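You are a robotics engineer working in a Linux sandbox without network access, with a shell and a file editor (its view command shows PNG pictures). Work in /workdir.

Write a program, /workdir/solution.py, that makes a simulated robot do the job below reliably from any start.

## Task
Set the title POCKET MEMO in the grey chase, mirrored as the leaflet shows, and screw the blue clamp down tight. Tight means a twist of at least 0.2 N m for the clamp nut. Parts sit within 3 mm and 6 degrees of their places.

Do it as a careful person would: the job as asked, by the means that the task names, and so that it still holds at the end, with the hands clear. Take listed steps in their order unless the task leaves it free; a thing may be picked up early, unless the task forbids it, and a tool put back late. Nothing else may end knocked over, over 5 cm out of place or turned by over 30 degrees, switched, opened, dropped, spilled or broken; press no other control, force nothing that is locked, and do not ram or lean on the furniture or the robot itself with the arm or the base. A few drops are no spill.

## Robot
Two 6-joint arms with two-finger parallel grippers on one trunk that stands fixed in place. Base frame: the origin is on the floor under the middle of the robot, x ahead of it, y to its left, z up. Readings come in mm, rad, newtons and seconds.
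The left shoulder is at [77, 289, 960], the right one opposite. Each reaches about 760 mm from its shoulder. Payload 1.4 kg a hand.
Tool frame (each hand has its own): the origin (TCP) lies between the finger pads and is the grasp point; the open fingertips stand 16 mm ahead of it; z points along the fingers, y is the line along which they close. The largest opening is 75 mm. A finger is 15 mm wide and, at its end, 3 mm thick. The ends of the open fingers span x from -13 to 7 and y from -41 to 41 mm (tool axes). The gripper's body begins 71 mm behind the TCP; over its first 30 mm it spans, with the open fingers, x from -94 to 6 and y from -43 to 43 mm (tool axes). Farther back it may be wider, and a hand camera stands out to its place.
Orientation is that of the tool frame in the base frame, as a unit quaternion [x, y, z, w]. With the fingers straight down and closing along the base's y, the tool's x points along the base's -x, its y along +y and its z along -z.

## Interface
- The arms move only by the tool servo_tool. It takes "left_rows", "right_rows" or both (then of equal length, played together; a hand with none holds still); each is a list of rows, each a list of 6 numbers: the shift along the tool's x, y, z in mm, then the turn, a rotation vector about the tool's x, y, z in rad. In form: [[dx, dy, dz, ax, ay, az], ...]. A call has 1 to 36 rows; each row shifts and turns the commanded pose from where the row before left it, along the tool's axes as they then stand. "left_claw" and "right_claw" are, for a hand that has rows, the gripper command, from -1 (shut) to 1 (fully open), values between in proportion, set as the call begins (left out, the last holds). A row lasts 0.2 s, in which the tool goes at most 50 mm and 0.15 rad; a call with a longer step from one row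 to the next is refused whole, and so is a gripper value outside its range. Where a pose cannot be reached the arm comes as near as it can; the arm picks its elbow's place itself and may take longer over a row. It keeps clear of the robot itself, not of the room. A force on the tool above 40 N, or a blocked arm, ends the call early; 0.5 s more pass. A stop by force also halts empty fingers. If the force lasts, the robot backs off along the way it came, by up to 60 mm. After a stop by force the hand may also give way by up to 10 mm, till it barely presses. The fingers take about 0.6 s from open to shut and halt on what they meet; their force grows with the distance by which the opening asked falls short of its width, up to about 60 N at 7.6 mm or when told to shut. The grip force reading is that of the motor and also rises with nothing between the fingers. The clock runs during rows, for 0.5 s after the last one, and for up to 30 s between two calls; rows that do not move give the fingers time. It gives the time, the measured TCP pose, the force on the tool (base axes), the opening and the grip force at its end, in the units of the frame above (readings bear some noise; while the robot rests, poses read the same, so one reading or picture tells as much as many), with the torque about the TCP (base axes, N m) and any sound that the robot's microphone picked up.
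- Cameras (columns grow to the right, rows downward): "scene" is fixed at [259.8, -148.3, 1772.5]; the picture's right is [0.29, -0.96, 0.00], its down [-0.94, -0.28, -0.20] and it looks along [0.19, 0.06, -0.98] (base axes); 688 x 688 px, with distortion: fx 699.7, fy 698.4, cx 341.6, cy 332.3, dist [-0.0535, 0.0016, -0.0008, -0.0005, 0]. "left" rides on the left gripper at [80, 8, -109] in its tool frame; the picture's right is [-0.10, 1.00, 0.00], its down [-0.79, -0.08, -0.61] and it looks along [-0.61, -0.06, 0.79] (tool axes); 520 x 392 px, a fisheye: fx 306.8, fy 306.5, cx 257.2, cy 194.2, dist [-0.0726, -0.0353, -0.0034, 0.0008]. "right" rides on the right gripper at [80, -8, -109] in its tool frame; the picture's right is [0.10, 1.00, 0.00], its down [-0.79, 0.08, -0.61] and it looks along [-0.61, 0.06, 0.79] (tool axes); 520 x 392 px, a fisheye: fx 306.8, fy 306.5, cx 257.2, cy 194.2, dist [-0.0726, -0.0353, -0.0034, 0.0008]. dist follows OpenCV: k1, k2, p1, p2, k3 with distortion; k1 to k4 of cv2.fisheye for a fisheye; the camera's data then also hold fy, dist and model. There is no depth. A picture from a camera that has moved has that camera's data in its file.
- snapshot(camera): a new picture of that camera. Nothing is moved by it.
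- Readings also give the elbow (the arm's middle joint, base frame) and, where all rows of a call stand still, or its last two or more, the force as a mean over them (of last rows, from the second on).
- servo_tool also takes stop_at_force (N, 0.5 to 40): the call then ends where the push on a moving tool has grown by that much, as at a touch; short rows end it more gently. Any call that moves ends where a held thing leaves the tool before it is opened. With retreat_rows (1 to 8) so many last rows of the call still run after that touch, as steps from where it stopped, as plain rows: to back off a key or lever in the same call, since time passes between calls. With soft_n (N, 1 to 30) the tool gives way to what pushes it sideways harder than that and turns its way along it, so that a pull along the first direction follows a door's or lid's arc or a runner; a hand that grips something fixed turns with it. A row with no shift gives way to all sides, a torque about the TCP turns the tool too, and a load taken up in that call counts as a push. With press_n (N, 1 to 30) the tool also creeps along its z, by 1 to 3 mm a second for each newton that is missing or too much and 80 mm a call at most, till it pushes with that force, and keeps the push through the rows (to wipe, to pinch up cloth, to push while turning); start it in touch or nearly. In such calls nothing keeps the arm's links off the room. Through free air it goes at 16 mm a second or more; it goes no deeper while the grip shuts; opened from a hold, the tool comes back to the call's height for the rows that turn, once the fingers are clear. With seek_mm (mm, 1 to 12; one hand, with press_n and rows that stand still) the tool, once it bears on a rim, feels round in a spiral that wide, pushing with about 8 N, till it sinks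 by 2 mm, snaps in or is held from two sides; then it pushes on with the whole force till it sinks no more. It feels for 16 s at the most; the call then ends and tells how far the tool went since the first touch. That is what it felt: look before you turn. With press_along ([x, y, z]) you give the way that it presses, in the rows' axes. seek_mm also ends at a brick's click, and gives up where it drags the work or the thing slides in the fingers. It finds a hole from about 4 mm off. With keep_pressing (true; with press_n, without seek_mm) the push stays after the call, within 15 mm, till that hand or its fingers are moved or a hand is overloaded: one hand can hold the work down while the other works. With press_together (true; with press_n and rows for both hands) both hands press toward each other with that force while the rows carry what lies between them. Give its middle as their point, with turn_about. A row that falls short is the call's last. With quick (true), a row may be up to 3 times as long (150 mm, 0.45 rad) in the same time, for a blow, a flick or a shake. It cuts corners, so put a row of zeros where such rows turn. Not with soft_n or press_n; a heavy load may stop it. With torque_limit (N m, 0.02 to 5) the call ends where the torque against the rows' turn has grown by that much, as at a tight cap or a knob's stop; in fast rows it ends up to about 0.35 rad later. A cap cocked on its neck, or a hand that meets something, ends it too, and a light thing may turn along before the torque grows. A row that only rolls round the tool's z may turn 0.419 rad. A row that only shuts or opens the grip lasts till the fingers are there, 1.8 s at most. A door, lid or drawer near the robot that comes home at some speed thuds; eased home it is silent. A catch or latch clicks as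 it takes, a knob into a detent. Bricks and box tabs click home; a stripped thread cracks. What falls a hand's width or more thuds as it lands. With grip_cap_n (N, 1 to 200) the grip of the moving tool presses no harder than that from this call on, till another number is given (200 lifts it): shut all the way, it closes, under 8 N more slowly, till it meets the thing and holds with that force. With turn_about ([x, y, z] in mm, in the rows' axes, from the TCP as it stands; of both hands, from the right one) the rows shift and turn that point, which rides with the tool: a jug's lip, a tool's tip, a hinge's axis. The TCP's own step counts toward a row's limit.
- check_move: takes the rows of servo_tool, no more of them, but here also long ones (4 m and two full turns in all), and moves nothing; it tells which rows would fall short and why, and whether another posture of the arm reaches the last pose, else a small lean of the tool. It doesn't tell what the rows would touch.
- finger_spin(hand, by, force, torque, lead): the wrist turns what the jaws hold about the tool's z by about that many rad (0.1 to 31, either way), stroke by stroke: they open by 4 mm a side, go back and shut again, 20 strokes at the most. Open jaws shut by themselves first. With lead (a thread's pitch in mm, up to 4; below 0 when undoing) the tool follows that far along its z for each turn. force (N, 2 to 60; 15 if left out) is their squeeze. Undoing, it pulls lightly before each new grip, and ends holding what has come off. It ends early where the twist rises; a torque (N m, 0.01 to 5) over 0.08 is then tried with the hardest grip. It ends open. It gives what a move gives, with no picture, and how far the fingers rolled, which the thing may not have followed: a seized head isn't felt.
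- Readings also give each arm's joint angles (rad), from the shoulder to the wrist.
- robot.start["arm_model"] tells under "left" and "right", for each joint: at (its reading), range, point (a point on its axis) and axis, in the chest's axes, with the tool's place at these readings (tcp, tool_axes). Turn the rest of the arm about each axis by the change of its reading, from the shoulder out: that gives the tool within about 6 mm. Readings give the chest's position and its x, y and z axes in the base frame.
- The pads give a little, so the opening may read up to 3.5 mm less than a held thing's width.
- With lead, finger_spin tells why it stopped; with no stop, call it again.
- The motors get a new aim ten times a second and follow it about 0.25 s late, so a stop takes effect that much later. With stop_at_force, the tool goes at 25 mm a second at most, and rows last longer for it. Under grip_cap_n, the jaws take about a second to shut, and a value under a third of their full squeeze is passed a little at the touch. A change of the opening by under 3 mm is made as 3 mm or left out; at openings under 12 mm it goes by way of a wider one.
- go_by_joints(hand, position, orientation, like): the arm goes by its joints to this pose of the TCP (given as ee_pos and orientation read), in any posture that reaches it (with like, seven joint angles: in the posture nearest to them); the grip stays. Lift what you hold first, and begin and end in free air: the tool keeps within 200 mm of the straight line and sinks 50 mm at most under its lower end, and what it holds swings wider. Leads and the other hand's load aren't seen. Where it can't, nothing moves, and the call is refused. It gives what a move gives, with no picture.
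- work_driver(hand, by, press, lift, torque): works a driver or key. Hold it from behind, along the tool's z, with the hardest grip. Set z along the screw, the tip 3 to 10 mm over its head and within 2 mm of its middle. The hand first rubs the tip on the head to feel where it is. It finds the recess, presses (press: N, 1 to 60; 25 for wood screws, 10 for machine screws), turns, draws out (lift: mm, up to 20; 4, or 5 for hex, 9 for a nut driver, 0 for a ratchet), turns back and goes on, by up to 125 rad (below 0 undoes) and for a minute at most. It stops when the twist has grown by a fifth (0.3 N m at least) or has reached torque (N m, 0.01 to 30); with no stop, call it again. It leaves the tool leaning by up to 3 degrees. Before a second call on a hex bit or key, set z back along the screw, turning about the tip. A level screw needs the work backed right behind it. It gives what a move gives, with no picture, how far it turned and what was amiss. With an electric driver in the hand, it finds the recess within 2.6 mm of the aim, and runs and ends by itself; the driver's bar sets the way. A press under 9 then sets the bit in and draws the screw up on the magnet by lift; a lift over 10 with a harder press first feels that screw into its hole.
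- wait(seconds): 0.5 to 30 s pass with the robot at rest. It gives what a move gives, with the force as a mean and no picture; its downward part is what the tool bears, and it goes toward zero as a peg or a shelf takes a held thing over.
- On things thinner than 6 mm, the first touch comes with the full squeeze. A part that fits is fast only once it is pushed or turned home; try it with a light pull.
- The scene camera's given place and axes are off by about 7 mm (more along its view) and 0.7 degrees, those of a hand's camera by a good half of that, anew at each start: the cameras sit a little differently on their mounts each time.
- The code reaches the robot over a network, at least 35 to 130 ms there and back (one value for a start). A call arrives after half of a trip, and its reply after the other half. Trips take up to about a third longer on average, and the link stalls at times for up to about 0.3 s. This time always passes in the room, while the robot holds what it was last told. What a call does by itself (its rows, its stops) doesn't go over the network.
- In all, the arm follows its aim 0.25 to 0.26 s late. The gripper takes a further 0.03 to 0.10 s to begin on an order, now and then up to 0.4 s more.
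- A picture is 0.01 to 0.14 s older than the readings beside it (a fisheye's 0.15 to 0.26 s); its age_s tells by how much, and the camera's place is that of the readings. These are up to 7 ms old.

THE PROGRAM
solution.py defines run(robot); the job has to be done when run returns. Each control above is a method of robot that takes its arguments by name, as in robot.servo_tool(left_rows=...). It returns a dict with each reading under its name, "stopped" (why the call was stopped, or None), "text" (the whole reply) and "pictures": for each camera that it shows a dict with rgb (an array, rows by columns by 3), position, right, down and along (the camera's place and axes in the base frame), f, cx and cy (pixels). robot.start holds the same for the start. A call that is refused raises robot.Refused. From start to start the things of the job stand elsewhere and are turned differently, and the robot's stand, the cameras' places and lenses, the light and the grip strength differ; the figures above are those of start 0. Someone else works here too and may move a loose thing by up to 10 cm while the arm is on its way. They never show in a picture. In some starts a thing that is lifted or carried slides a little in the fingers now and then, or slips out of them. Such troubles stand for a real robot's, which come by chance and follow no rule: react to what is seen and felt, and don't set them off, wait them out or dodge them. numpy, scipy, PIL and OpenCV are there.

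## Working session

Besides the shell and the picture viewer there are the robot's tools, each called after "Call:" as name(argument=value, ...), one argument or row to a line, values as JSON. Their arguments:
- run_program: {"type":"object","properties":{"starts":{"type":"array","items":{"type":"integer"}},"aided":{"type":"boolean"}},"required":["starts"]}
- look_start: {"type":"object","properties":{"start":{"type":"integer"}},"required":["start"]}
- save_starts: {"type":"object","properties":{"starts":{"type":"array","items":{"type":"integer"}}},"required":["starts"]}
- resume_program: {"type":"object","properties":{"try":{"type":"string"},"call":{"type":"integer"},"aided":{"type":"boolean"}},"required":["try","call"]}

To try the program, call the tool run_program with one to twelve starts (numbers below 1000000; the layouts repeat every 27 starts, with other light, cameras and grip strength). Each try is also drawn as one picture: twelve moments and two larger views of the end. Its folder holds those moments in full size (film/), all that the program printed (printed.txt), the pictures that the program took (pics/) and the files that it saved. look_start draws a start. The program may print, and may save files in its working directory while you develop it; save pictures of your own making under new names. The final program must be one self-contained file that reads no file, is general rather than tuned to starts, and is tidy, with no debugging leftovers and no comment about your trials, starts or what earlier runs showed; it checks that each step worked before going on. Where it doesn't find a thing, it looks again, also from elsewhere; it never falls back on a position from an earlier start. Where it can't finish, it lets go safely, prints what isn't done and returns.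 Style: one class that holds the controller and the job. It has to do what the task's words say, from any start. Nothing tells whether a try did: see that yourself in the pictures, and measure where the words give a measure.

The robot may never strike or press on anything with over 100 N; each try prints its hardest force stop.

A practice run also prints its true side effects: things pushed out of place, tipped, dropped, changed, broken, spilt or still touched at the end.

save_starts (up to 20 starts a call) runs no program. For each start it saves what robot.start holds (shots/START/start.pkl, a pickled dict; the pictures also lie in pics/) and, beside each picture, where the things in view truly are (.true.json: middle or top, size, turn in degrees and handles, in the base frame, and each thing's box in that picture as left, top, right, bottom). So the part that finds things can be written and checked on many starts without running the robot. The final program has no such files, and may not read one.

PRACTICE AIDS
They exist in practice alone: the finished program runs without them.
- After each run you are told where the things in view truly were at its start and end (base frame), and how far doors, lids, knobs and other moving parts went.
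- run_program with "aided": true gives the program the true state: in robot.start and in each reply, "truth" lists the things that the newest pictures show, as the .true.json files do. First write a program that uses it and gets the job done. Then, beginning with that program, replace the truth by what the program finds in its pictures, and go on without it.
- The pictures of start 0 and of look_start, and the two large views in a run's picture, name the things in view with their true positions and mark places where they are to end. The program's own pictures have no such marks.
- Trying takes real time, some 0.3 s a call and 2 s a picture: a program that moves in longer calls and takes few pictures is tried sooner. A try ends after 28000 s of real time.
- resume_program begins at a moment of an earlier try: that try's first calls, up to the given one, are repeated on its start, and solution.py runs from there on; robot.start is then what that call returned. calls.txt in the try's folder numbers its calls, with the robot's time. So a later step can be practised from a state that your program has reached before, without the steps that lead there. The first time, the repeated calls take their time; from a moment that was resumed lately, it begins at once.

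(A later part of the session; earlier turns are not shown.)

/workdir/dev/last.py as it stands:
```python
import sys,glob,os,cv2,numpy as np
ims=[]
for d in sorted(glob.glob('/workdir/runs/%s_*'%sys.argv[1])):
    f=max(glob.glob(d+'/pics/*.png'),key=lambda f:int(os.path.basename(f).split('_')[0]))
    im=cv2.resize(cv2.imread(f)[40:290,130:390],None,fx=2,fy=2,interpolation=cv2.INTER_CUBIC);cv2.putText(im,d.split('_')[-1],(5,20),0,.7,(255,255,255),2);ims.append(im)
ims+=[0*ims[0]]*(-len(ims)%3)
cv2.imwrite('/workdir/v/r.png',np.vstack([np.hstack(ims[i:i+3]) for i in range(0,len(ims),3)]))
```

Call:
run_program(
  starts=[284,285,267,268,269,270],
)

```text
start 284: the program ran to its end; ended at 1544 s after 977 calls; force stops 0; side effects: none; picture: runs/047_start284/film.png
truly, at the start (base frame, mm): type chase middle [462.0, -72.0, 755.0], turned -105.0 degrees; letter p block middle [380.0, -115.0, 752.0], turned 74.0 degrees; letter o block middle [639.0, -135.0, 752.0], turned -101.0 degrees; letter c block middle [307.0, -149.0, 752.0], turned -137.0 degrees; letter k block middle [462.0, 65.0, 752.0], turned 53.0 degrees; letter e block middle [288.0, 59.0, 752.0], turned 112.0 degrees; letter t block middle [409.0, 111.0, 752.0], turned -137.0 degrees; type spacer middle [619.0, 204.0, 758.0], turned -5.0 degrees; letter m block middle [578.0, -154.0, 752.0], turned -137.0 degrees; letter e block middle [351.0, -192.0, 752.0], turned 23.0 degrees; letter m block middle [632.0, -198.0, 752.0], turned 88.0 degrees; letter o block middle [512.0, 90.0, 760.0], turned -107.0 degrees; type spacer middle [402.0, 54.0, 750.0], turned -24.0 degrees; line clamp middle [580.0, -20.0, 750.0], turned 6.0 degrees; clamp nut middle [570.0, -81.0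, 746.0], turned -46.0 degrees; eraser middle [270.0, 483.0, 754.0], turned -90.0 degrees
truly, at the end (base frame, mm): type chase middle [308.0, -32.0, 755.0], turned -133.0 degrees; letter p block middle [275.0, -91.0, 766.0], turned -133.0 degrees; letter o block middle [289.0, -30.0, 766.0], turned -132.0 degrees; letter c block middle [293.0, -71.0, 766.0], turned -133.0 degrees; letter k block middle [302.0, -62.0, 766.0], turned -133.0 degrees; letter e block middle [269.0, -51.0, 766.0], turned -133.0 degrees; letter t block middle [319.0, -44.0, 766.0], turned -133.0 degrees; type spacer middle [297.0, -21.0, 764.0], turned 48.0 degrees; letter m block middle [260.0, -61.0, 766.0], turned -133.0 degrees; letter e block middle [311.0, -53.0, 766.0], turned -133.0 degrees; letter m block middle [278.0, -40.0, 766.0], turned -132.0 degrees; letter o block middle [284.0, -81.0, 766.0], turned -133.0 degrees; type spacer middle [251.0, -70.0, 764.0], turned -133.0 degrees; line clamp middle [334.0, -4.0, 764.0], turned -133.0 degrees; clamp nut middle [346.0, 9.0, 765.0], turned 123.0 degrees; eraser middle [270.0, 483.0, 754.0], turned -90.0 degrees
Looking again: the P is not where it was
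The title is set and the clamp is tight.

start 285: the program ran to its end; ended at 1653 s after 1023 calls; force stops 0; side effects: none; picture: runs/047_start285/film.png
truly, at the start (base frame, mm): type chase middle [465.0, -33.0, 755.0], turned -93.0 degrees; letter p block middle [348.0, 47.0, 752.0], turned 57.0 degrees; letter o block middle [564.0, 77.0, 752.0], turned -13.0 degrees; letter c block middle [588.0, -114.0, 752.0], turned -65.0 degrees; letter k block middle [610.0, 68.0, 752.0], turned 143.0 degrees; letter e block middle [535.0, -82.0, 752.0], turned 179.0 degrees; letter t block middle [460.0, 273.0, 748.0], turned 8.0 degrees; type spacer middle [642.0, -56.0, 750.0], turned 31.0 degrees; letter m block middle [328.0, 208.0, 752.0], turned -71.0 degrees; letter e block middle [475.0, -258.0, 760.0], turned -50.0 degrees; letter m block middle [311.0, -89.0, 752.0], turned 143.0 degrees; letter o block middle [360.0, 135.0, 752.0], turned -154.0 degrees; type spacer middle [381.0, -27.0, 750.0], turned 36.0 degrees; line clamp middle [564.0, -23.0, 750.0], turned -171.0 degrees; clamp nut middle [556.0, -214.0, 746.0], turned 157.0 degrees; type board middle [417.0, -244.0, 746.0], turned -74.0 degrees
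truly, at the end (base frame, mm): type chase middle [372.0, -115.0, 755.0], turned -160.0 degrees; letter p block middle [316.0, -151.0, 766.0], turned -161.0 degrees; letter o block middle [357.0, -103.0, 766.0], turned -160.0 degrees; letter c block middle [342.0, -142.0, 766.0], turned -161.0 degrees; letter k block middle [354.0, -138.0, 766.0], turned -161.0 degrees; letter e block middle [330.0, -113.0, 766.0], turned -160.0 degrees; letter t block middle [377.0, -130.0, 766.0], turned -161.0 degrees; type spacer middle [368.0, -99.0, 764.0], turned 20.0 degrees; letter m block middle [343.0, -108.0, 766.0], turned -160.0 degrees; letter e block middle [366.0, -134.0, 766.0], turned -161.0 degrees; letter m block middle [317.0, -118.0, 766.0], turned -160.0 degrees; letter o block middle [329.0, -147.0, 766.0], turned -161.0 degrees; type spacer middle [305.0, -122.0, 764.0], turned 20.0 degrees; line clamp middle [409.0, -102.0, 764.0], turned -160.0 degrees; clamp nut middle [426.0, -96.0, 765.0], turned 45.0 degrees; paste cloth middle [450.0, 403.0, 760.0], its own corners [[384.0, 424.0, 745.0], [372.0, 309.0, 745.0], [479.0, 319.0, 746.0], [527.0, 439.0, 747.0]], 40% lying open
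Looking again: the chase is not where it was
The title is set and the clamp is tight.

start 267: the program ran to its end; ended at 1612 s after 1035 calls; force stops 0; side effects: none; picture: runs/047_start267/film.png
truly, at the start (base frame, mm): type chase middle [402.0, -28.0, 755.0], turned -174.0 degrees; letter p block middle [304.0, -164.0, 752.0], turned 37.0 degrees; letter o block middle [394.0, 112.0, 752.0], turned -164.0 degrees; letter c block middle [519.0, -51.0, 752.0], turned 154.0 degrees; letter k block middle [396.0, 46.0, 752.0], turned -148.0 degrees; letter e block middle [624.0, -32.0, 752.0], turned 9.0 degrees; letter t block middle [684.0, 178.0, 752.0], turned -166.0 degrees; type spacer middle [516.0, 306.0, 758.0], turned 24.0 degrees; letter m block middle [447.0, 324.0, 748.0], turned 22.0 degrees; letter e block middle [291.0, 134.0, 752.0], turned -79.0 degrees; letter m block middle [586.0, -62.0, 752.0], turned -107.0 degrees; letter o block middle [349.0, 206.0, 752.0], turned -152.0 degrees; type spacer middle [467.0, -327.0, 750.0], turned 166.0 degrees; line clamp middle [498.0, 61.0, 750.0], turned 2.0 degrees; clamp nut middle [291.0, -101.0, 746.0], turned -178.0 degrees; letter f block middle [447.0, -218.0, 760.0], turned -90.0 degrees
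truly, at the end (base frame, mm): type chase middle [315.0, 24.0, 755.0], turned 145.0 degrees; letter p block middle [253.0, 49.0, 766.0], turned 145.0 degrees; letter o block middle [315.0, 43.0, 766.0], turned 145.0 degrees; letter c block middle [275.0, 34.0, 766.0], turned 145.0 degrees; letter k block middle [285.0, 26.0, 766.0], turned 145.0 degrees; letter e block middle [292.0, 60.0, 766.0], turned 145.0 degrees; letter t block middle [306.0, 12.0, 766.0], turned 144.0 degrees; type spacer middle [270.0, 76.0, 764.0], turned -35.0 degrees; letter m block middle [303.0, 52.0, 766.0], turned 145.0 degrees; letter e block middle [296.0, 19.0, 766.0], turned 145.0 degrees; letter m block middle [281.0, 68.0, 766.0], turned 145.0 degrees; letter o block middle [264.0, 41.0, 766.0], turned 145.0 degrees; type spacer middle [325.0, 37.0, 764.0], turned -35.0 degrees; line clamp middle [347.0, 2.0, 764.0], turned 144.0 degrees; clamp nut middle [361.0, -8.0, 765.0], turned 90.0 degrees; paste cloth middle [450.0, 453.0, 760.0], its own corners [[384.0, 475.0, 745.0], [372.0, 359.0, 745.0], [480.0, 369.0, 746.0], [527.0, 489.0, 747.0]], 40% lying open
Looking again: the block is not where it was
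Looking again: the block is not where it was
The title is set and the clamp is tight.

start 268: the program ran to its end; ended at 1703 s after 1070 calls; force stops 0; side effects: none; picture: runs/047_start268/film.png
truly, at the start (base frame, mm): type chase middle [449.0, 109.0, 755.0], turned -134.0 degrees; letter p block middle [639.0, -147.0, 752.0], turned -109.0 degrees; letter o block middle [564.0, 182.0, 752.0], turned -18.0 degrees; letter c block middle [606.0, 162.0, 752.0], turned -164.0 degrees; letter k block middle [548.0, 403.0, 760.0], turned 24.0 degrees; letter e block middle [463.0, 421.0, 746.0], turned -107.0 degrees; letter t block middle [546.0, 228.0, 746.0], turned 77.0 degrees; type spacer middle [542.0, 334.0, 758.0], turned -65.0 degrees; letter m block middle [657.0, 149.0, 752.0], turned 98.0 degrees; letter e block middle [369.0, -181.0, 752.0], turned -61.0 degrees; letter m block middle [344.0, -57.0, 752.0], turned -122.0 degrees; letter o block middle [631.0, 115.0, 752.0], turned -108.0 degrees; type spacer middle [597.0, 68.0, 750.0], turned -137.0 degrees; line clamp middle [633.0, -59.0, 750.0], turned -1.0 degrees; clamp nut middle [459.0, -47.0, 754.0], turned 101.0 degrees; letter r block middle [495.0, 330.0, 760.0], turned -90.0 degrees
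truly, at the end (base frame, mm): type chase middle [398.0, 154.0, 755.0], turned 157.0 degrees; letter p block middle [332.0, 166.0, 766.0], turned 157.0 degrees; letter o block middle [344.0, 161.0, 766.0], turned 157.0 degrees; letter c block middle [356.0, 155.0, 766.0], turned 157.0 degrees; letter k block middle [369.0, 150.0, 766.0], turned 157.0 degrees; letter e block middle [368.0, 184.0, 766.0], turned 157.0 degrees; letter t block middle [391.0, 140.0, 766.0], turned 157.0 degrees; type spacer middle [344.0, 195.0, 764.0], turned 157.0 degrees; letter m block middle [380.0, 179.0, 766.0], turned 157.0 degrees; letter e block middle [380.0, 145.0, 766.0], turned 157.0 degrees; letter m block middle [355.0, 190.0, 766.0], turned 157.0 degrees; letter o block middle [394.0, 173.0, 766.0], turned 157.0 degrees; type spacer middle [405.0, 168.0, 764.0], turned 157.0 degrees; line clamp middle [434.0, 138.0, 764.0], turned 156.0 degrees; clamp nut middle [450.0, 132.0, 765.0], turned -11.0 degrees; paste cloth middle [450.0, 553.0, 760.0], its own corners [[384.0, 575.0, 745.0], [372.0, 459.0, 745.0], [480.0, 469.0, 746.0], [527.0, 589.0, 747.0]], 40% lying open
Looking again: stopped in row 9 (left hand): the held thing left the tool; the commanded pose is now the measured one
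The title is set and the clamp is tight.

start 269: the program ran to its end; ended at 1449 s after 914 calls; force stops 0; side effects: none; picture: runs/047_start269/film.png
truly, at the start (base frame, mm): type chase middle [407.0, 28.0, 755.0], turned 166.0 degrees; letter p block middle [597.0, -24.0, 752.0], turned -39.0 degrees; letter o block middle [357.0, -245.0, 752.0], turned -37.0 degrees; letter c block middle [663.0, -181.0, 752.0], turned 176.0 degrees; letter k block middle [531.0, 171.0, 760.0], turned 151.0 degrees; letter e block middle [610.0, 143.0, 752.0], turned 177.0 degrees; letter t block middle [605.0, 188.0, 746.0], turned 157.0 degrees; type spacer middle [520.0, -28.0, 750.0], turned -88.0 degrees; letter m block middle [314.0, -92.0, 752.0], turned -114.0 degrees; letter e block middle [386.0, -54.0, 752.0], turned -111.0 degrees; letter m block middle [519.0, -337.0, 752.0], turned -25.0 degrees; letter o block middle [523.0, 15.0, 752.0], turned -135.0 degrees; type spacer middle [246.0, 23.0, 750.0], turned -124.0 degrees; line clamp middle [538.0, -75.0, 750.0], turned 1.0 degrees; clamp nut middle [464.0, -96.0, 746.0], turned 179.0 degrees; letter r block middle [495.0, 180.0, 760.0], turned -90.0 degrees
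truly, at the end (base frame, mm): type chase middle [353.0, 62.0, 755.0], turned 140.0 degrees; letter p block middle [293.0, 92.0, 766.0], turned 140.0 degrees; letter o block middle [303.0, 83.0, 766.0], turned 140.0 degrees; letter c block middle [314.0, 75.0, 766.0], turned 140.0 degrees; letter k block middle [324.0, 66.0, 766.0], turned 140.0 degrees; letter e block middle [333.0, 100.0, 766.0], turned 140.0 degrees; letter t block middle [343.0, 50.0, 766.0], turned 140.0 degrees; type spacer middle [364.0, 74.0, 764.0], turned 140.0 degrees; letter m block middle [322.0, 109.0, 766.0], turned 140.0 degrees; letter e block middle [333.0, 58.0, 766.0], turned 140.0 degrees; letter m block middle [343.0, 91.0, 766.0], turned 140.0 degrees; letter o block middle [355.0, 81.0, 766.0], turned 140.0 degrees; type spacer middle [312.0, 117.0, 764.0], turned -40.0 degrees; line clamp middle [383.0, 37.0, 764.0], turned 140.0 degrees; clamp nut middle [397.0, 27.0, 765.0], turned 37.0 degrees; paste cloth middle [450.0, 403.0, 760.0], its own corners [[384.0, 424.0, 745.0], [372.0, 309.0, 745.0], [479.0, 319.0, 746.0], [527.0, 439.0, 747.0]], 40% lying open
The title is set and the clamp is tight.

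start 270: the program ran to its end; ended at 1628 s after 1011 calls; force stops 0; side effects: none; picture: runs/047_start270/film.png
truly, at the start (base frame, mm): type chase middle [541.0, -64.0, 755.0], turned -88.0 degrees; letter p block middle [456.0, -72.0, 752.0], turned 122.0 degrees; letter o block middle [471.0, -311.0, 760.0], turned -76.0 degrees; letter c block middle [415.0, -364.0, 746.0], turned -179.0 degrees; letter k block middle [378.0, -1.0, 752.0], turned -11.0 degrees; letter e block middle [420.0, -54.0, 752.0], turned 92.0 degrees; letter t block middle [470.0, 31.0, 752.0], turned 121.0 degrees; type spacer middle [654.0, -19.0, 750.0], turned -44.0 degrees; letter m block middle [586.0, 178.0, 760.0], turned 72.0 degrees; letter e block middle [527.0, 92.0, 760.0], turned 169.0 degrees; letter m block middle [571.0, -353.0, 752.0], turned -98.0 degrees; letter o block middle [343.0, -65.0, 752.0], turned 138.0 degrees; type spacer middle [411.0, -118.0, 750.0], turned -115.0 degrees; line clamp middle [649.0, -115.0, 750.0], turned -121.0 degrees; clamp nut middle [556.0, -232.0, 755.0], turned 81.0 degrees; letter f block middle [434.0, -309.0, 760.0], turned -98.0 degrees
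truly, at the end (base frame, mm): type chase middle [300.0, -4.0, 755.0], turned -118.0 degrees; letter p block middle [284.0, -69.0, 766.0], turned -118.0 degrees; letter o block middle [281.0, -6.0, 766.0], turned -117.0 degrees; letter c block middle [296.0, -45.0, 766.0], turned -118.0 degrees; letter k block middle [302.0, -33.0, 766.0], turned -118.0 degrees; letter e block middle [309.0, -22.0, 766.0], turned -118.0 degrees; letter t block middle [314.0, -11.0, 766.0], turned -117.0 degrees; type spacer middle [286.0, 4.0, 764.0], turned 63.0 degrees; letter m block middle [274.0, -20.0, 766.0], turned -117.0 degrees; letter e block middle [268.0, -32.0, 766.0], turned -117.0 degrees; letter m block middle [261.0, -44.0, 766.0], turned -117.0 degrees; letter o block middle [290.0, -57.0, 766.0], turned -118.0 degrees; type spacer middle [255.0, -55.0, 764.0], turned 62.0 degrees; line clamp middle [317.0, 30.0, 764.0], turned -117.0 degrees; clamp nut middle [326.0, 46.0, 765.0], turned -68.0 degrees; letter f block middle [434.0, -309.0, 760.0], turned -98.0 degrees
Looking again: the spacer is not where it was
Looking again: the spacer is not where it was
The title is set and the clamp is tight.
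```

```bash
cd /workdir; cmp solution.py final_047.py && echo same; cd dev; python3 last.py 047; ls ../runs | tail -8
```

```text
same
046_start265
046_start266
047_start267
047_start268
047_start269
047_start270
047_start284
047_start285
```

View /workdir/v/r.png

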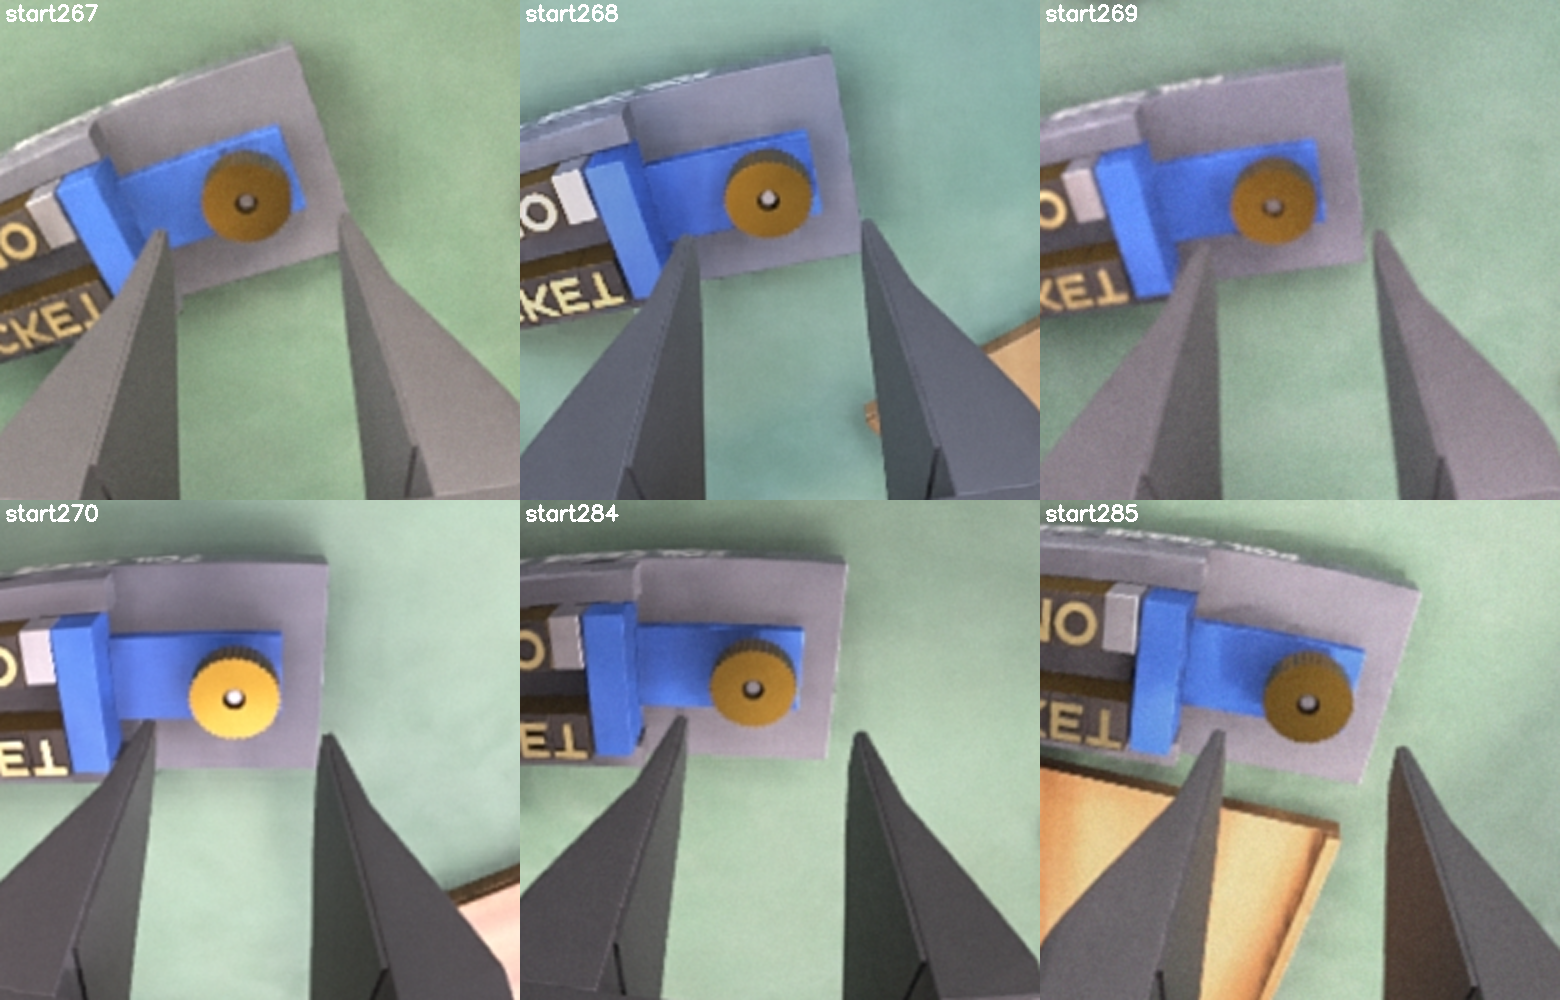

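Call:
run_program(
  starts=[271,272,273,274,275,276],
)

```text
start 271: the program ran to its end; ended at 1360 s after 858 calls; force stops 0; side effects: none; picture: runs/048_start271/film.png
truly, at the start (base frame, mm): type chase middle [465.0, 76.0, 755.0], turned -90.0 degrees; letter p block middle [365.0, -81.0, 752.0], turned 108.0 degrees; letter o block middle [288.0, 88.0, 752.0], turned 180.0 degrees; letter c block middle [486.0, -64.0, 760.0], turned -114.0 degrees; letter k block middle [511.0, 292.0, 760.0], turned -151.0 degrees; letter e block middle [564.0, -9.0, 752.0], turned -169.0 degrees; letter t block middle [411.0, 243.0, 760.0], turned 125.0 degrees; type spacer middle [590.0, 78.0, 750.0], turned -55.0 degrees; letter m block middle [584.0, 236.0, 752.0], turned 164.0 degrees; letter e block middle [441.0, -243.0, 752.0], turned -67.0 degrees; letter m block middle [647.0, 106.0, 752.0], turned 87.0 degrees; letter o block middle [584.0, 147.0, 752.0], turned 65.0 degrees; type spacer middle [603.0, 114.0, 750.0], turned -67.0 degrees; line clamp middle [381.0, 28.0, 750.0], turned -175.0 degrees; clamp nut middle [638.0, -53.0, 746.0], turned 10.0 degrees; letter r block middle [460.0, 283.0, 760.0], turned -90.0 degrees
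truly, at the end (base frame, mm): type chase middle [309.0, -40.0, 755.0], turned -134.0 degrees; letter p block middle [276.0, -98.0, 766.0], turned -134.0 degrees; letter o block middle [285.0, -88.0, 766.0], turned -134.0 degrees; letter c block middle [294.0, -79.0, 766.0], turned -134.0 degrees; letter k block middle [303.0, -69.0, 766.0], turned -134.0 degrees; letter e block middle [270.0, -58.0, 766.0], turned -134.0 degrees; letter t block middle [320.0, -52.0, 766.0], turned -134.0 degrees; type spacer middle [298.0, -29.0, 764.0], turned -134.0 degrees; letter m block middle [261.0, -68.0, 766.0], turned -134.0 degrees; letter e block middle [312.0, -60.0, 766.0], turned -134.0 degrees; letter m block middle [280.0, -48.0, 766.0], turned -134.0 degrees; letter o block middle [290.0, -37.0, 766.0], turned -134.0 degrees; type spacer middle [252.0, -77.0, 764.0], turned -134.0 degrees; line clamp middle [336.0, -12.0, 764.0], turned -134.0 degrees; paste cloth middle [450.0, 503.0, 760.0], its own corners [[384.0, 524.0, 745.0], [372.0, 409.0, 745.0], [479.0, 419.0, 746.0], [527.0, 539.0, 747.0]], 40% lying open; drip tray middle [445.0, 501.0, 749.0], turned -90.0 degrees
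The title is set and the clamp is tight.

start 272: the program ran to its end; ended at 2484 s after 1605 calls; force stops 0; side effects: none; picture: runs/048_start272/film.png
truly, at the start (base frame, mm): type chase middle [391.0, 71.0, 755.0], turned -93.0 degrees; letter p block middle [465.0, 44.0, 752.0], turned -75.0 degrees; letter o block middle [465.0, -40.0, 752.0], turned -171.0 degrees; letter c block middle [353.0, -273.0, 752.0], turned -23.0 degrees; letter k block middle [285.0, 138.0, 752.0], turned -130.0 degrees; letter e block middle [619.0, 16.0, 752.0], turned 99.0 degrees; letter t block middle [605.0, -29.0, 752.0], turned -167.0 degrees; type spacer middle [663.0, -118.0, 750.0], turned 118.0 degrees; letter m block middle [533.0, -59.0, 752.0], turned -63.0 degrees; letter e block middle [662.0, 51.0, 752.0], turned -172.0 degrees; letter m block middle [482.0, -147.0, 760.0], turned 76.0 degrees; letter o block middle [663.0, 269.0, 752.0], turned -179.0 degrees; type spacer middle [524.0, -246.0, 758.0], turned 175.0 degrees; line clamp middle [526.0, 46.0, 750.0], turned -61.0 degrees; clamp nut middle [420.0, -91.0, 746.0], turned 132.0 degrees; letter r block middle [545.0, 180.0, 760.0], turned -90.0 degrees
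truly, at the end (base frame, mm): type chase middle [304.0, -32.0, 755.0], turned -133.0 degrees; letter p block middle [271.0, -90.0, 766.0], turned -133.0 degrees; letter o block middle [280.0, -81.0, 766.0], turned -133.0 degrees; letter c block middle [289.0, -71.0, 766.0], turned -133.0 degrees; letter k block middle [298.0, -61.0, 766.0], turned -133.0 degrees; letter e block middle [307.0, -52.0, 766.0], turned -133.0 degrees; letter t block middle [315.0, -43.0, 766.0], turned -131.0 degrees; type spacer middle [293.0, -20.0, 764.0], turned -133.0 degrees; letter m block middle [275.0, -40.0, 766.0], turned -133.0 degrees; letter e block middle [265.0, -50.0, 766.0], turned -133.0 degrees; letter m block middle [256.0, -60.0, 766.0], turned -133.0 degrees; letter o block middle [285.0, -29.0, 766.0], turned -133.0 degrees; type spacer middle [247.0, -70.0, 764.0], turned -133.0 degrees; line clamp middle [331.0, -3.0, 764.0], turned -134.0 degrees; clamp nut middle [343.0, 9.0, 765.0], turned 49.0 degrees; eraser middle [320.0, 533.0, 754.0], turned -90.0 degrees
Looking again: the C is not where it was
Looking again: the K has slipped out of the fingers
Looking again: stopped in row 8 (right hand): the held thing left the tool; the commanded pose is now the measured one
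Looking again: stopped in row 8 (left hand): the held thing left the tool; the commanded pose is now the measured one
Looking again: stopped in row 8 (right hand): the held thing left the tool; the commanded pose is now the measured one
Looking again: stopped in row 8 (right hand): the held thing left the tool; the commanded pose is now the measured one
Looking again: the fingers have missed the nut
The title is set and the clamp is tight.

start 273: the program ran to its end; ended at 1385 s after 840 calls; force stops 0; side effects: none; picture: runs/048_start273/film.png
truly, at the start (base frame, mm): type chase middle [362.0, -129.0, 755.0], turned 89.0 degrees; letter p block middle [447.0, -288.0, 760.0], turned -79.0 degrees; letter o block middle [528.0, -413.0, 748.0], turned -5.0 degrees; letter c block middle [427.0, -78.0, 752.0], turned -167.0 degrees; letter k block middle [508.0, 77.0, 760.0], turned 174.0 degrees; letter e block middle [642.0, -42.0, 752.0], turned -10.0 degrees; letter t block middle [503.0, -103.0, 752.0], turned 162.0 degrees; type spacer middle [428.0, -143.0, 750.0], turned 173.0 degrees; letter m block middle [465.0, -55.0, 752.0], turned -1.0 degrees; letter e block middle [598.0, 11.0, 752.0], turned 10.0 degrees; letter m block middle [561.0, -257.0, 760.0], turned -7.0 degrees; letter o block middle [456.0, 24.0, 748.0], turned -172.0 degrees; type spacer middle [331.0, -16.0, 750.0], turned -75.0 degrees; line clamp middle [274.0, 121.0, 750.0], turned -128.0 degrees; clamp nut middle [614.0, -260.0, 746.0], turned -46.0 degrees; eraser middle [270.0, 483.0, 754.0], turned -90.0 degrees
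truly, at the end (base frame, mm): type chase middle [318.0, -117.0, 755.0], turned -145.0 degrees; letter p block middle [274.0, -168.0, 766.0], turned -145.0 degrees; letter o block middle [300.0, -111.0, 766.0], turned -145.0 degrees; letter c block middle [296.0, -152.0, 766.0], turned -145.0 degrees; letter k block middle [307.0, -145.0, 766.0], turned -145.0 degrees; letter e block middle [277.0, -127.0, 766.0], turned -145.0 degrees; letter t block middle [327.0, -130.0, 766.0], turned -145.0 degrees; type spacer middle [310.0, -104.0, 764.0], turned -145.0 degrees; letter m block middle [266.0, -136.0, 766.0], turned -145.0 degrees; letter e block middle [317.0, -138.0, 766.0], turned -145.0 degrees; letter m block middle [288.0, -119.0, 766.0], turned -145.0 degrees; letter o block middle [285.0, -160.0, 766.0], turned -145.0 degrees; type spacer middle [255.0, -143.0, 764.0], turned -145.0 degrees; line clamp middle [350.0, -95.0, 764.0], turned -145.0 degrees; clamp nut middle [364.0, -85.0, 765.0], turned 126.0 degrees; eraser middle [270.0, 483.0, 754.0], turned -90.0 degrees
The title is set and the clamp is tight.

start 274: the program ran to its end; ended at 1518 s after 950 calls; force stops 0; side effects: none; picture: runs/048_start274/film.png
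truly, at the start (base frame, mm): type chase middle [472.0, 69.0, 755.0], turned -74.0 degrees; letter p block middle [623.0, -142.0, 752.0], turned -176.0 degrees; letter o block middle [497.0, -57.0, 760.0], turned -160.0 degrees; letter c block middle [366.0, 5.0, 752.0], turned -2.0 degrees; letter k block middle [312.0, 53.0, 752.0], turned -68.0 degrees; letter e block middle [652.0, 195.0, 752.0], turned 93.0 degrees; letter t block middle [482.0, -110.0, 760.0], turned 71.0 degrees; type spacer middle [590.0, 280.0, 750.0], turned -80.0 degrees; letter m block middle [444.0, 239.0, 760.0], turned -135.0 degrees; letter e block middle [551.0, -215.0, 752.0], turned -5.0 degrees; letter m block middle [503.0, -292.0, 752.0], turned 66.0 degrees; letter o block middle [332.0, 254.0, 752.0], turned -4.0 degrees; type spacer middle [368.0, -175.0, 750.0], turned 40.0 degrees; line clamp middle [656.0, 326.0, 750.0], turned 93.0 degrees; clamp nut middle [640.0, 55.0, 746.0], turned 167.0 degrees; letter f block middle [471.0, -176.0, 760.0], turned -86.0 degrees
truly, at the end (base frame, mm): type chase middle [322.0, -119.0, 755.0], turned -146.0 degrees; letter p block middle [277.0, -169.0, 766.0], turned -146.0 degrees; letter o block middle [304.0, -112.0, 766.0], turned -146.0 degrees; letter c block middle [299.0, -154.0, 766.0], turned -146.0 degrees; letter k block middle [310.0, -146.0, 766.0], turned -146.0 degrees; letter e block middle [280.0, -128.0, 766.0], turned -146.0 degrees; letter t block middle [330.0, -133.0, 766.0], turned -146.0 degrees; type spacer middle [313.0, -105.0, 764.0], turned -146.0 degrees; letter m block middle [291.0, -121.0, 766.0], turned -146.0 degrees; letter e block middle [320.0, -139.0, 766.0], turned -146.0 degrees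; letter m block middle [268.0, -136.0, 766.0], turned -146.0 degrees; letter o block middle [288.0, -161.0, 766.0], turned -146.0 degrees; type spacer middle [258.0, -143.0, 764.0], turned 34.0 degrees; line clamp middle [353.0, -98.0, 764.0], turned -146.0 degrees; clamp nut middle [368.0, -87.0, 765.0], turned 144.0 degrees; type board middle [478.0, 274.0, 746.0], turned -90.0 degrees
Looking again: the C is not where it was
The title is set and the clamp is tight.

start 275: the program ran to its end; ended at 2661 s after 1732 calls; force stops 0; side effects: none; picture: runs/048_start275/film.png
truly, at the start (base frame, mm): type chase middle [462.0, 89.0, 755.0], turned 98.0 degrees; letter p block middle [646.0, 78.0, 752.0], turned -127.0 degrees; letter o block middle [284.0, -75.0, 752.0], turned -143.0 degrees; letter c block middle [608.0, -163.0, 752.0], turned 88.0 degrees; letter k block middle [517.0, 234.0, 760.0], turned 141.0 degrees; letter e block middle [581.0, 344.0, 760.0], turned -51.0 degrees; letter t block middle [416.0, 232.0, 752.0], turned 178.0 degrees; type spacer middle [549.0, -18.0, 750.0], turned -12.0 degrees; letter m block middle [563.0, 113.0, 752.0], turned -15.0 degrees; letter e block middle [580.0, 70.0, 752.0], turned -144.0 degrees; letter m block middle [635.0, -13.0, 752.0], turned 120.0 degrees; letter o block middle [379.0, 44.0, 752.0], turned -25.0 degrees; type spacer middle [481.0, -216.0, 745.0], turned 126.0 degrees; line clamp middle [312.0, 207.0, 750.0], turned 80.0 degrees; clamp nut middle [381.0, -19.0, 746.0], turned -131.0 degrees; letter r block middle [525.0, 277.0, 760.0], turned -94.0 degrees
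truly, at the end (base frame, mm): type chase middle [377.0, 139.0, 755.0], turned 154.0 degrees; letter p block middle [312.0, 153.0, 766.0], turned 154.0 degrees; letter o block middle [324.0, 148.0, 766.0], turned 154.0 degrees; letter c block middle [335.0, 142.0, 766.0], turned 154.0 degrees; letter k block middle [347.0, 136.0, 766.0], turned 154.0 degrees; letter e block middle [359.0, 130.0, 766.0], turned 154.0 degrees; letter t block middle [369.0, 125.0, 766.0], turned 154.0 degrees; type spacer middle [325.0, 182.0, 764.0], turned -26.0 degrees; letter m block middle [336.0, 177.0, 766.0], turned 154.0 degrees; letter e block middle [348.0, 171.0, 766.0], turned 154.0 degrees; letter m block middle [361.0, 164.0, 766.0], turned 153.0 degrees; letter o block middle [374.0, 158.0, 766.0], turned 153.0 degrees; type spacer middle [385.0, 153.0, 764.0], turned -26.0 degrees; line clamp middle [412.0, 121.0, 764.0], turned 154.0 degrees; clamp nut middle [428.0, 114.0, 765.0], turned 129.0 degrees; paste cloth middle [450.0, 503.0, 760.0], its own corners [[384.0, 524.0, 745.0], [372.0, 409.0, 745.0], [479.0, 419.0, 746.0], [527.0, 539.0, 747.0]], 40% lying open
Looking again: stopped in row 8 (left hand): the held thing left the tool; the commanded pose is now the measured one
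Looking again: the block is not where it was
Looking again: the block is not where it was
Looking again: the block is not where it was
Looking again: the block is not where it was
Looking again: the block is not where it was
Looking again: the hand doesn't get to the block
Looking again: the clamp is not where it was
Looking again: stopped in row 8 (left hand): the held thing left the tool; the commanded pose is now the measured one
The title is set and the clamp is tight.

start 276: the program ran to its end; ended at 1612 s after 1054 calls; force stops 0; side effects: none; picture: runs/048_start276/film.png
truly, at the start (base frame, mm): type chase middle [519.0, 87.0, 755.0], turned -99.0 degrees; letter p block middle [508.0, -83.0, 760.0], turned 117.0 degrees; letter o block middle [367.0, 75.0, 752.0], turned -148.0 degrees; letter c block middle [426.0, 63.0, 752.0], turned 174.0 degrees; letter k block middle [702.0, 299.0, 752.0], turned -84.0 degrees; letter e block middle [385.0, 237.0, 752.0], turned 11.0 degrees; letter t block middle [660.0, 66.0, 752.0], turned -158.0 degrees; type spacer middle [323.0, 329.0, 750.0], turned -63.0 degrees; letter m block middle [660.0, 22.0, 752.0], turned -143.0 degrees; letter e block middle [542.0, 217.0, 760.0], turned -29.0 degrees; letter m block middle [499.0, -241.0, 752.0], turned -41.0 degrees; letter o block middle [668.0, 176.0, 752.0], turned -129.0 degrees; type spacer middle [365.0, -43.0, 750.0], turned 168.0 degrees; line clamp middle [610.0, 138.0, 750.0], turned -90.0 degrees; clamp nut middle [399.0, 138.0, 746.0], turned -86.0 degrees; letter f block middle [524.0, -164.0, 760.0], turned -81.0 degrees
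truly, at the end (base frame, mm): type chase middle [301.0, 43.0, 755.0], turned 133.0 degrees; letter p block middle [245.0, 80.0, 766.0], turned 133.0 degrees; letter o block middle [254.0, 70.0, 766.0], turned 133.0 degrees; letter c block middle [263.0, 60.0, 766.0], turned 133.0 degrees; letter k block middle [272.0, 51.0, 766.0], turned 133.0 degrees; letter e block middle [281.0, 42.0, 766.0], turned 133.0 degrees; letter t block middle [289.0, 33.0, 766.0], turned 133.0 degrees; type spacer middle [267.0, 102.0, 764.0], turned -47.0 degrees; letter m block middle [295.0, 72.0, 766.0], turned 133.0 degrees; letter e block middle [285.0, 82.0, 766.0], turned 133.0 degrees; letter m block middle [276.0, 93.0, 766.0], turned 133.0 degrees; letter o block middle [305.0, 61.0, 766.0], turned 133.0 degrees; type spacer middle [313.0, 53.0, 764.0], turned 133.0 degrees; line clamp middle [327.0, 15.0, 764.0], turned 133.0 degrees; clamp nut middle [339.0, 1.0, 765.0], turned 153.0 degrees; paste cloth middle [500.0, 503.0, 760.0], its own corners [[434.0, 524.0, 745.0], [422.0, 409.0, 745.0], [529.0, 419.0, 746.0], [577.0, 539.0, 747.0]], 40% lying open
Looking again: stopped in row 10 (left hand): the held thing left the tool; the commanded pose is now the measured one
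Looking again: the spacer stands on something
The title is set and the clamp is tight.
```

```bash
cd /workdir; cmp solution.py final_047.py && echo same; cd dev; python3 last.py 048; ls ../runs/048_start271 ../runs/048_start271/film; tail -25 ../runs/048_start271/calls.txt
```

```text
same
../runs/048_start271:
calls.txt
film
film.png
pics
printed.txt
solution.py

../runs/048_start271/film:
00_0s.png
01_35s.png
02_104s.png
03_171s.png
04_240s.png
05_333s.png
06_456s.png
07_626s.png
08_815s.png
09_1021s.png
10_1200s.png
11_1360s.png
834 1313.9 s servo_tool
835 1315.7 s servo_tool
836 1317.4 s servo_tool
837 1319.4 s servo_tool
838 1320.4 s servo_tool
839 1327.1 s servo_tool
840 1327.9 s go_by_joints
841 1329.0 s wait
842 1329.0 s snapshot
843 1331.5 s servo_tool
844 1338.3 s servo_tool
845 1339.1 s servo_tool
846 1341.0 s servo_tool
847 1343.0 s servo_tool
848 1345.0 s servo_tool
849 1346.9 s servo_tool
850 1348.9 s servo_tool
851 1349.9 s servo_tool
852 1352.0 s servo_tool
853 1353.3 s wait
854 1354.4 s wait
855 1354.4 s snapshot
856 1355.4 s go_by_joints
857 1356.1 s go_by_joints
858 1359.8 s servo_tool
```

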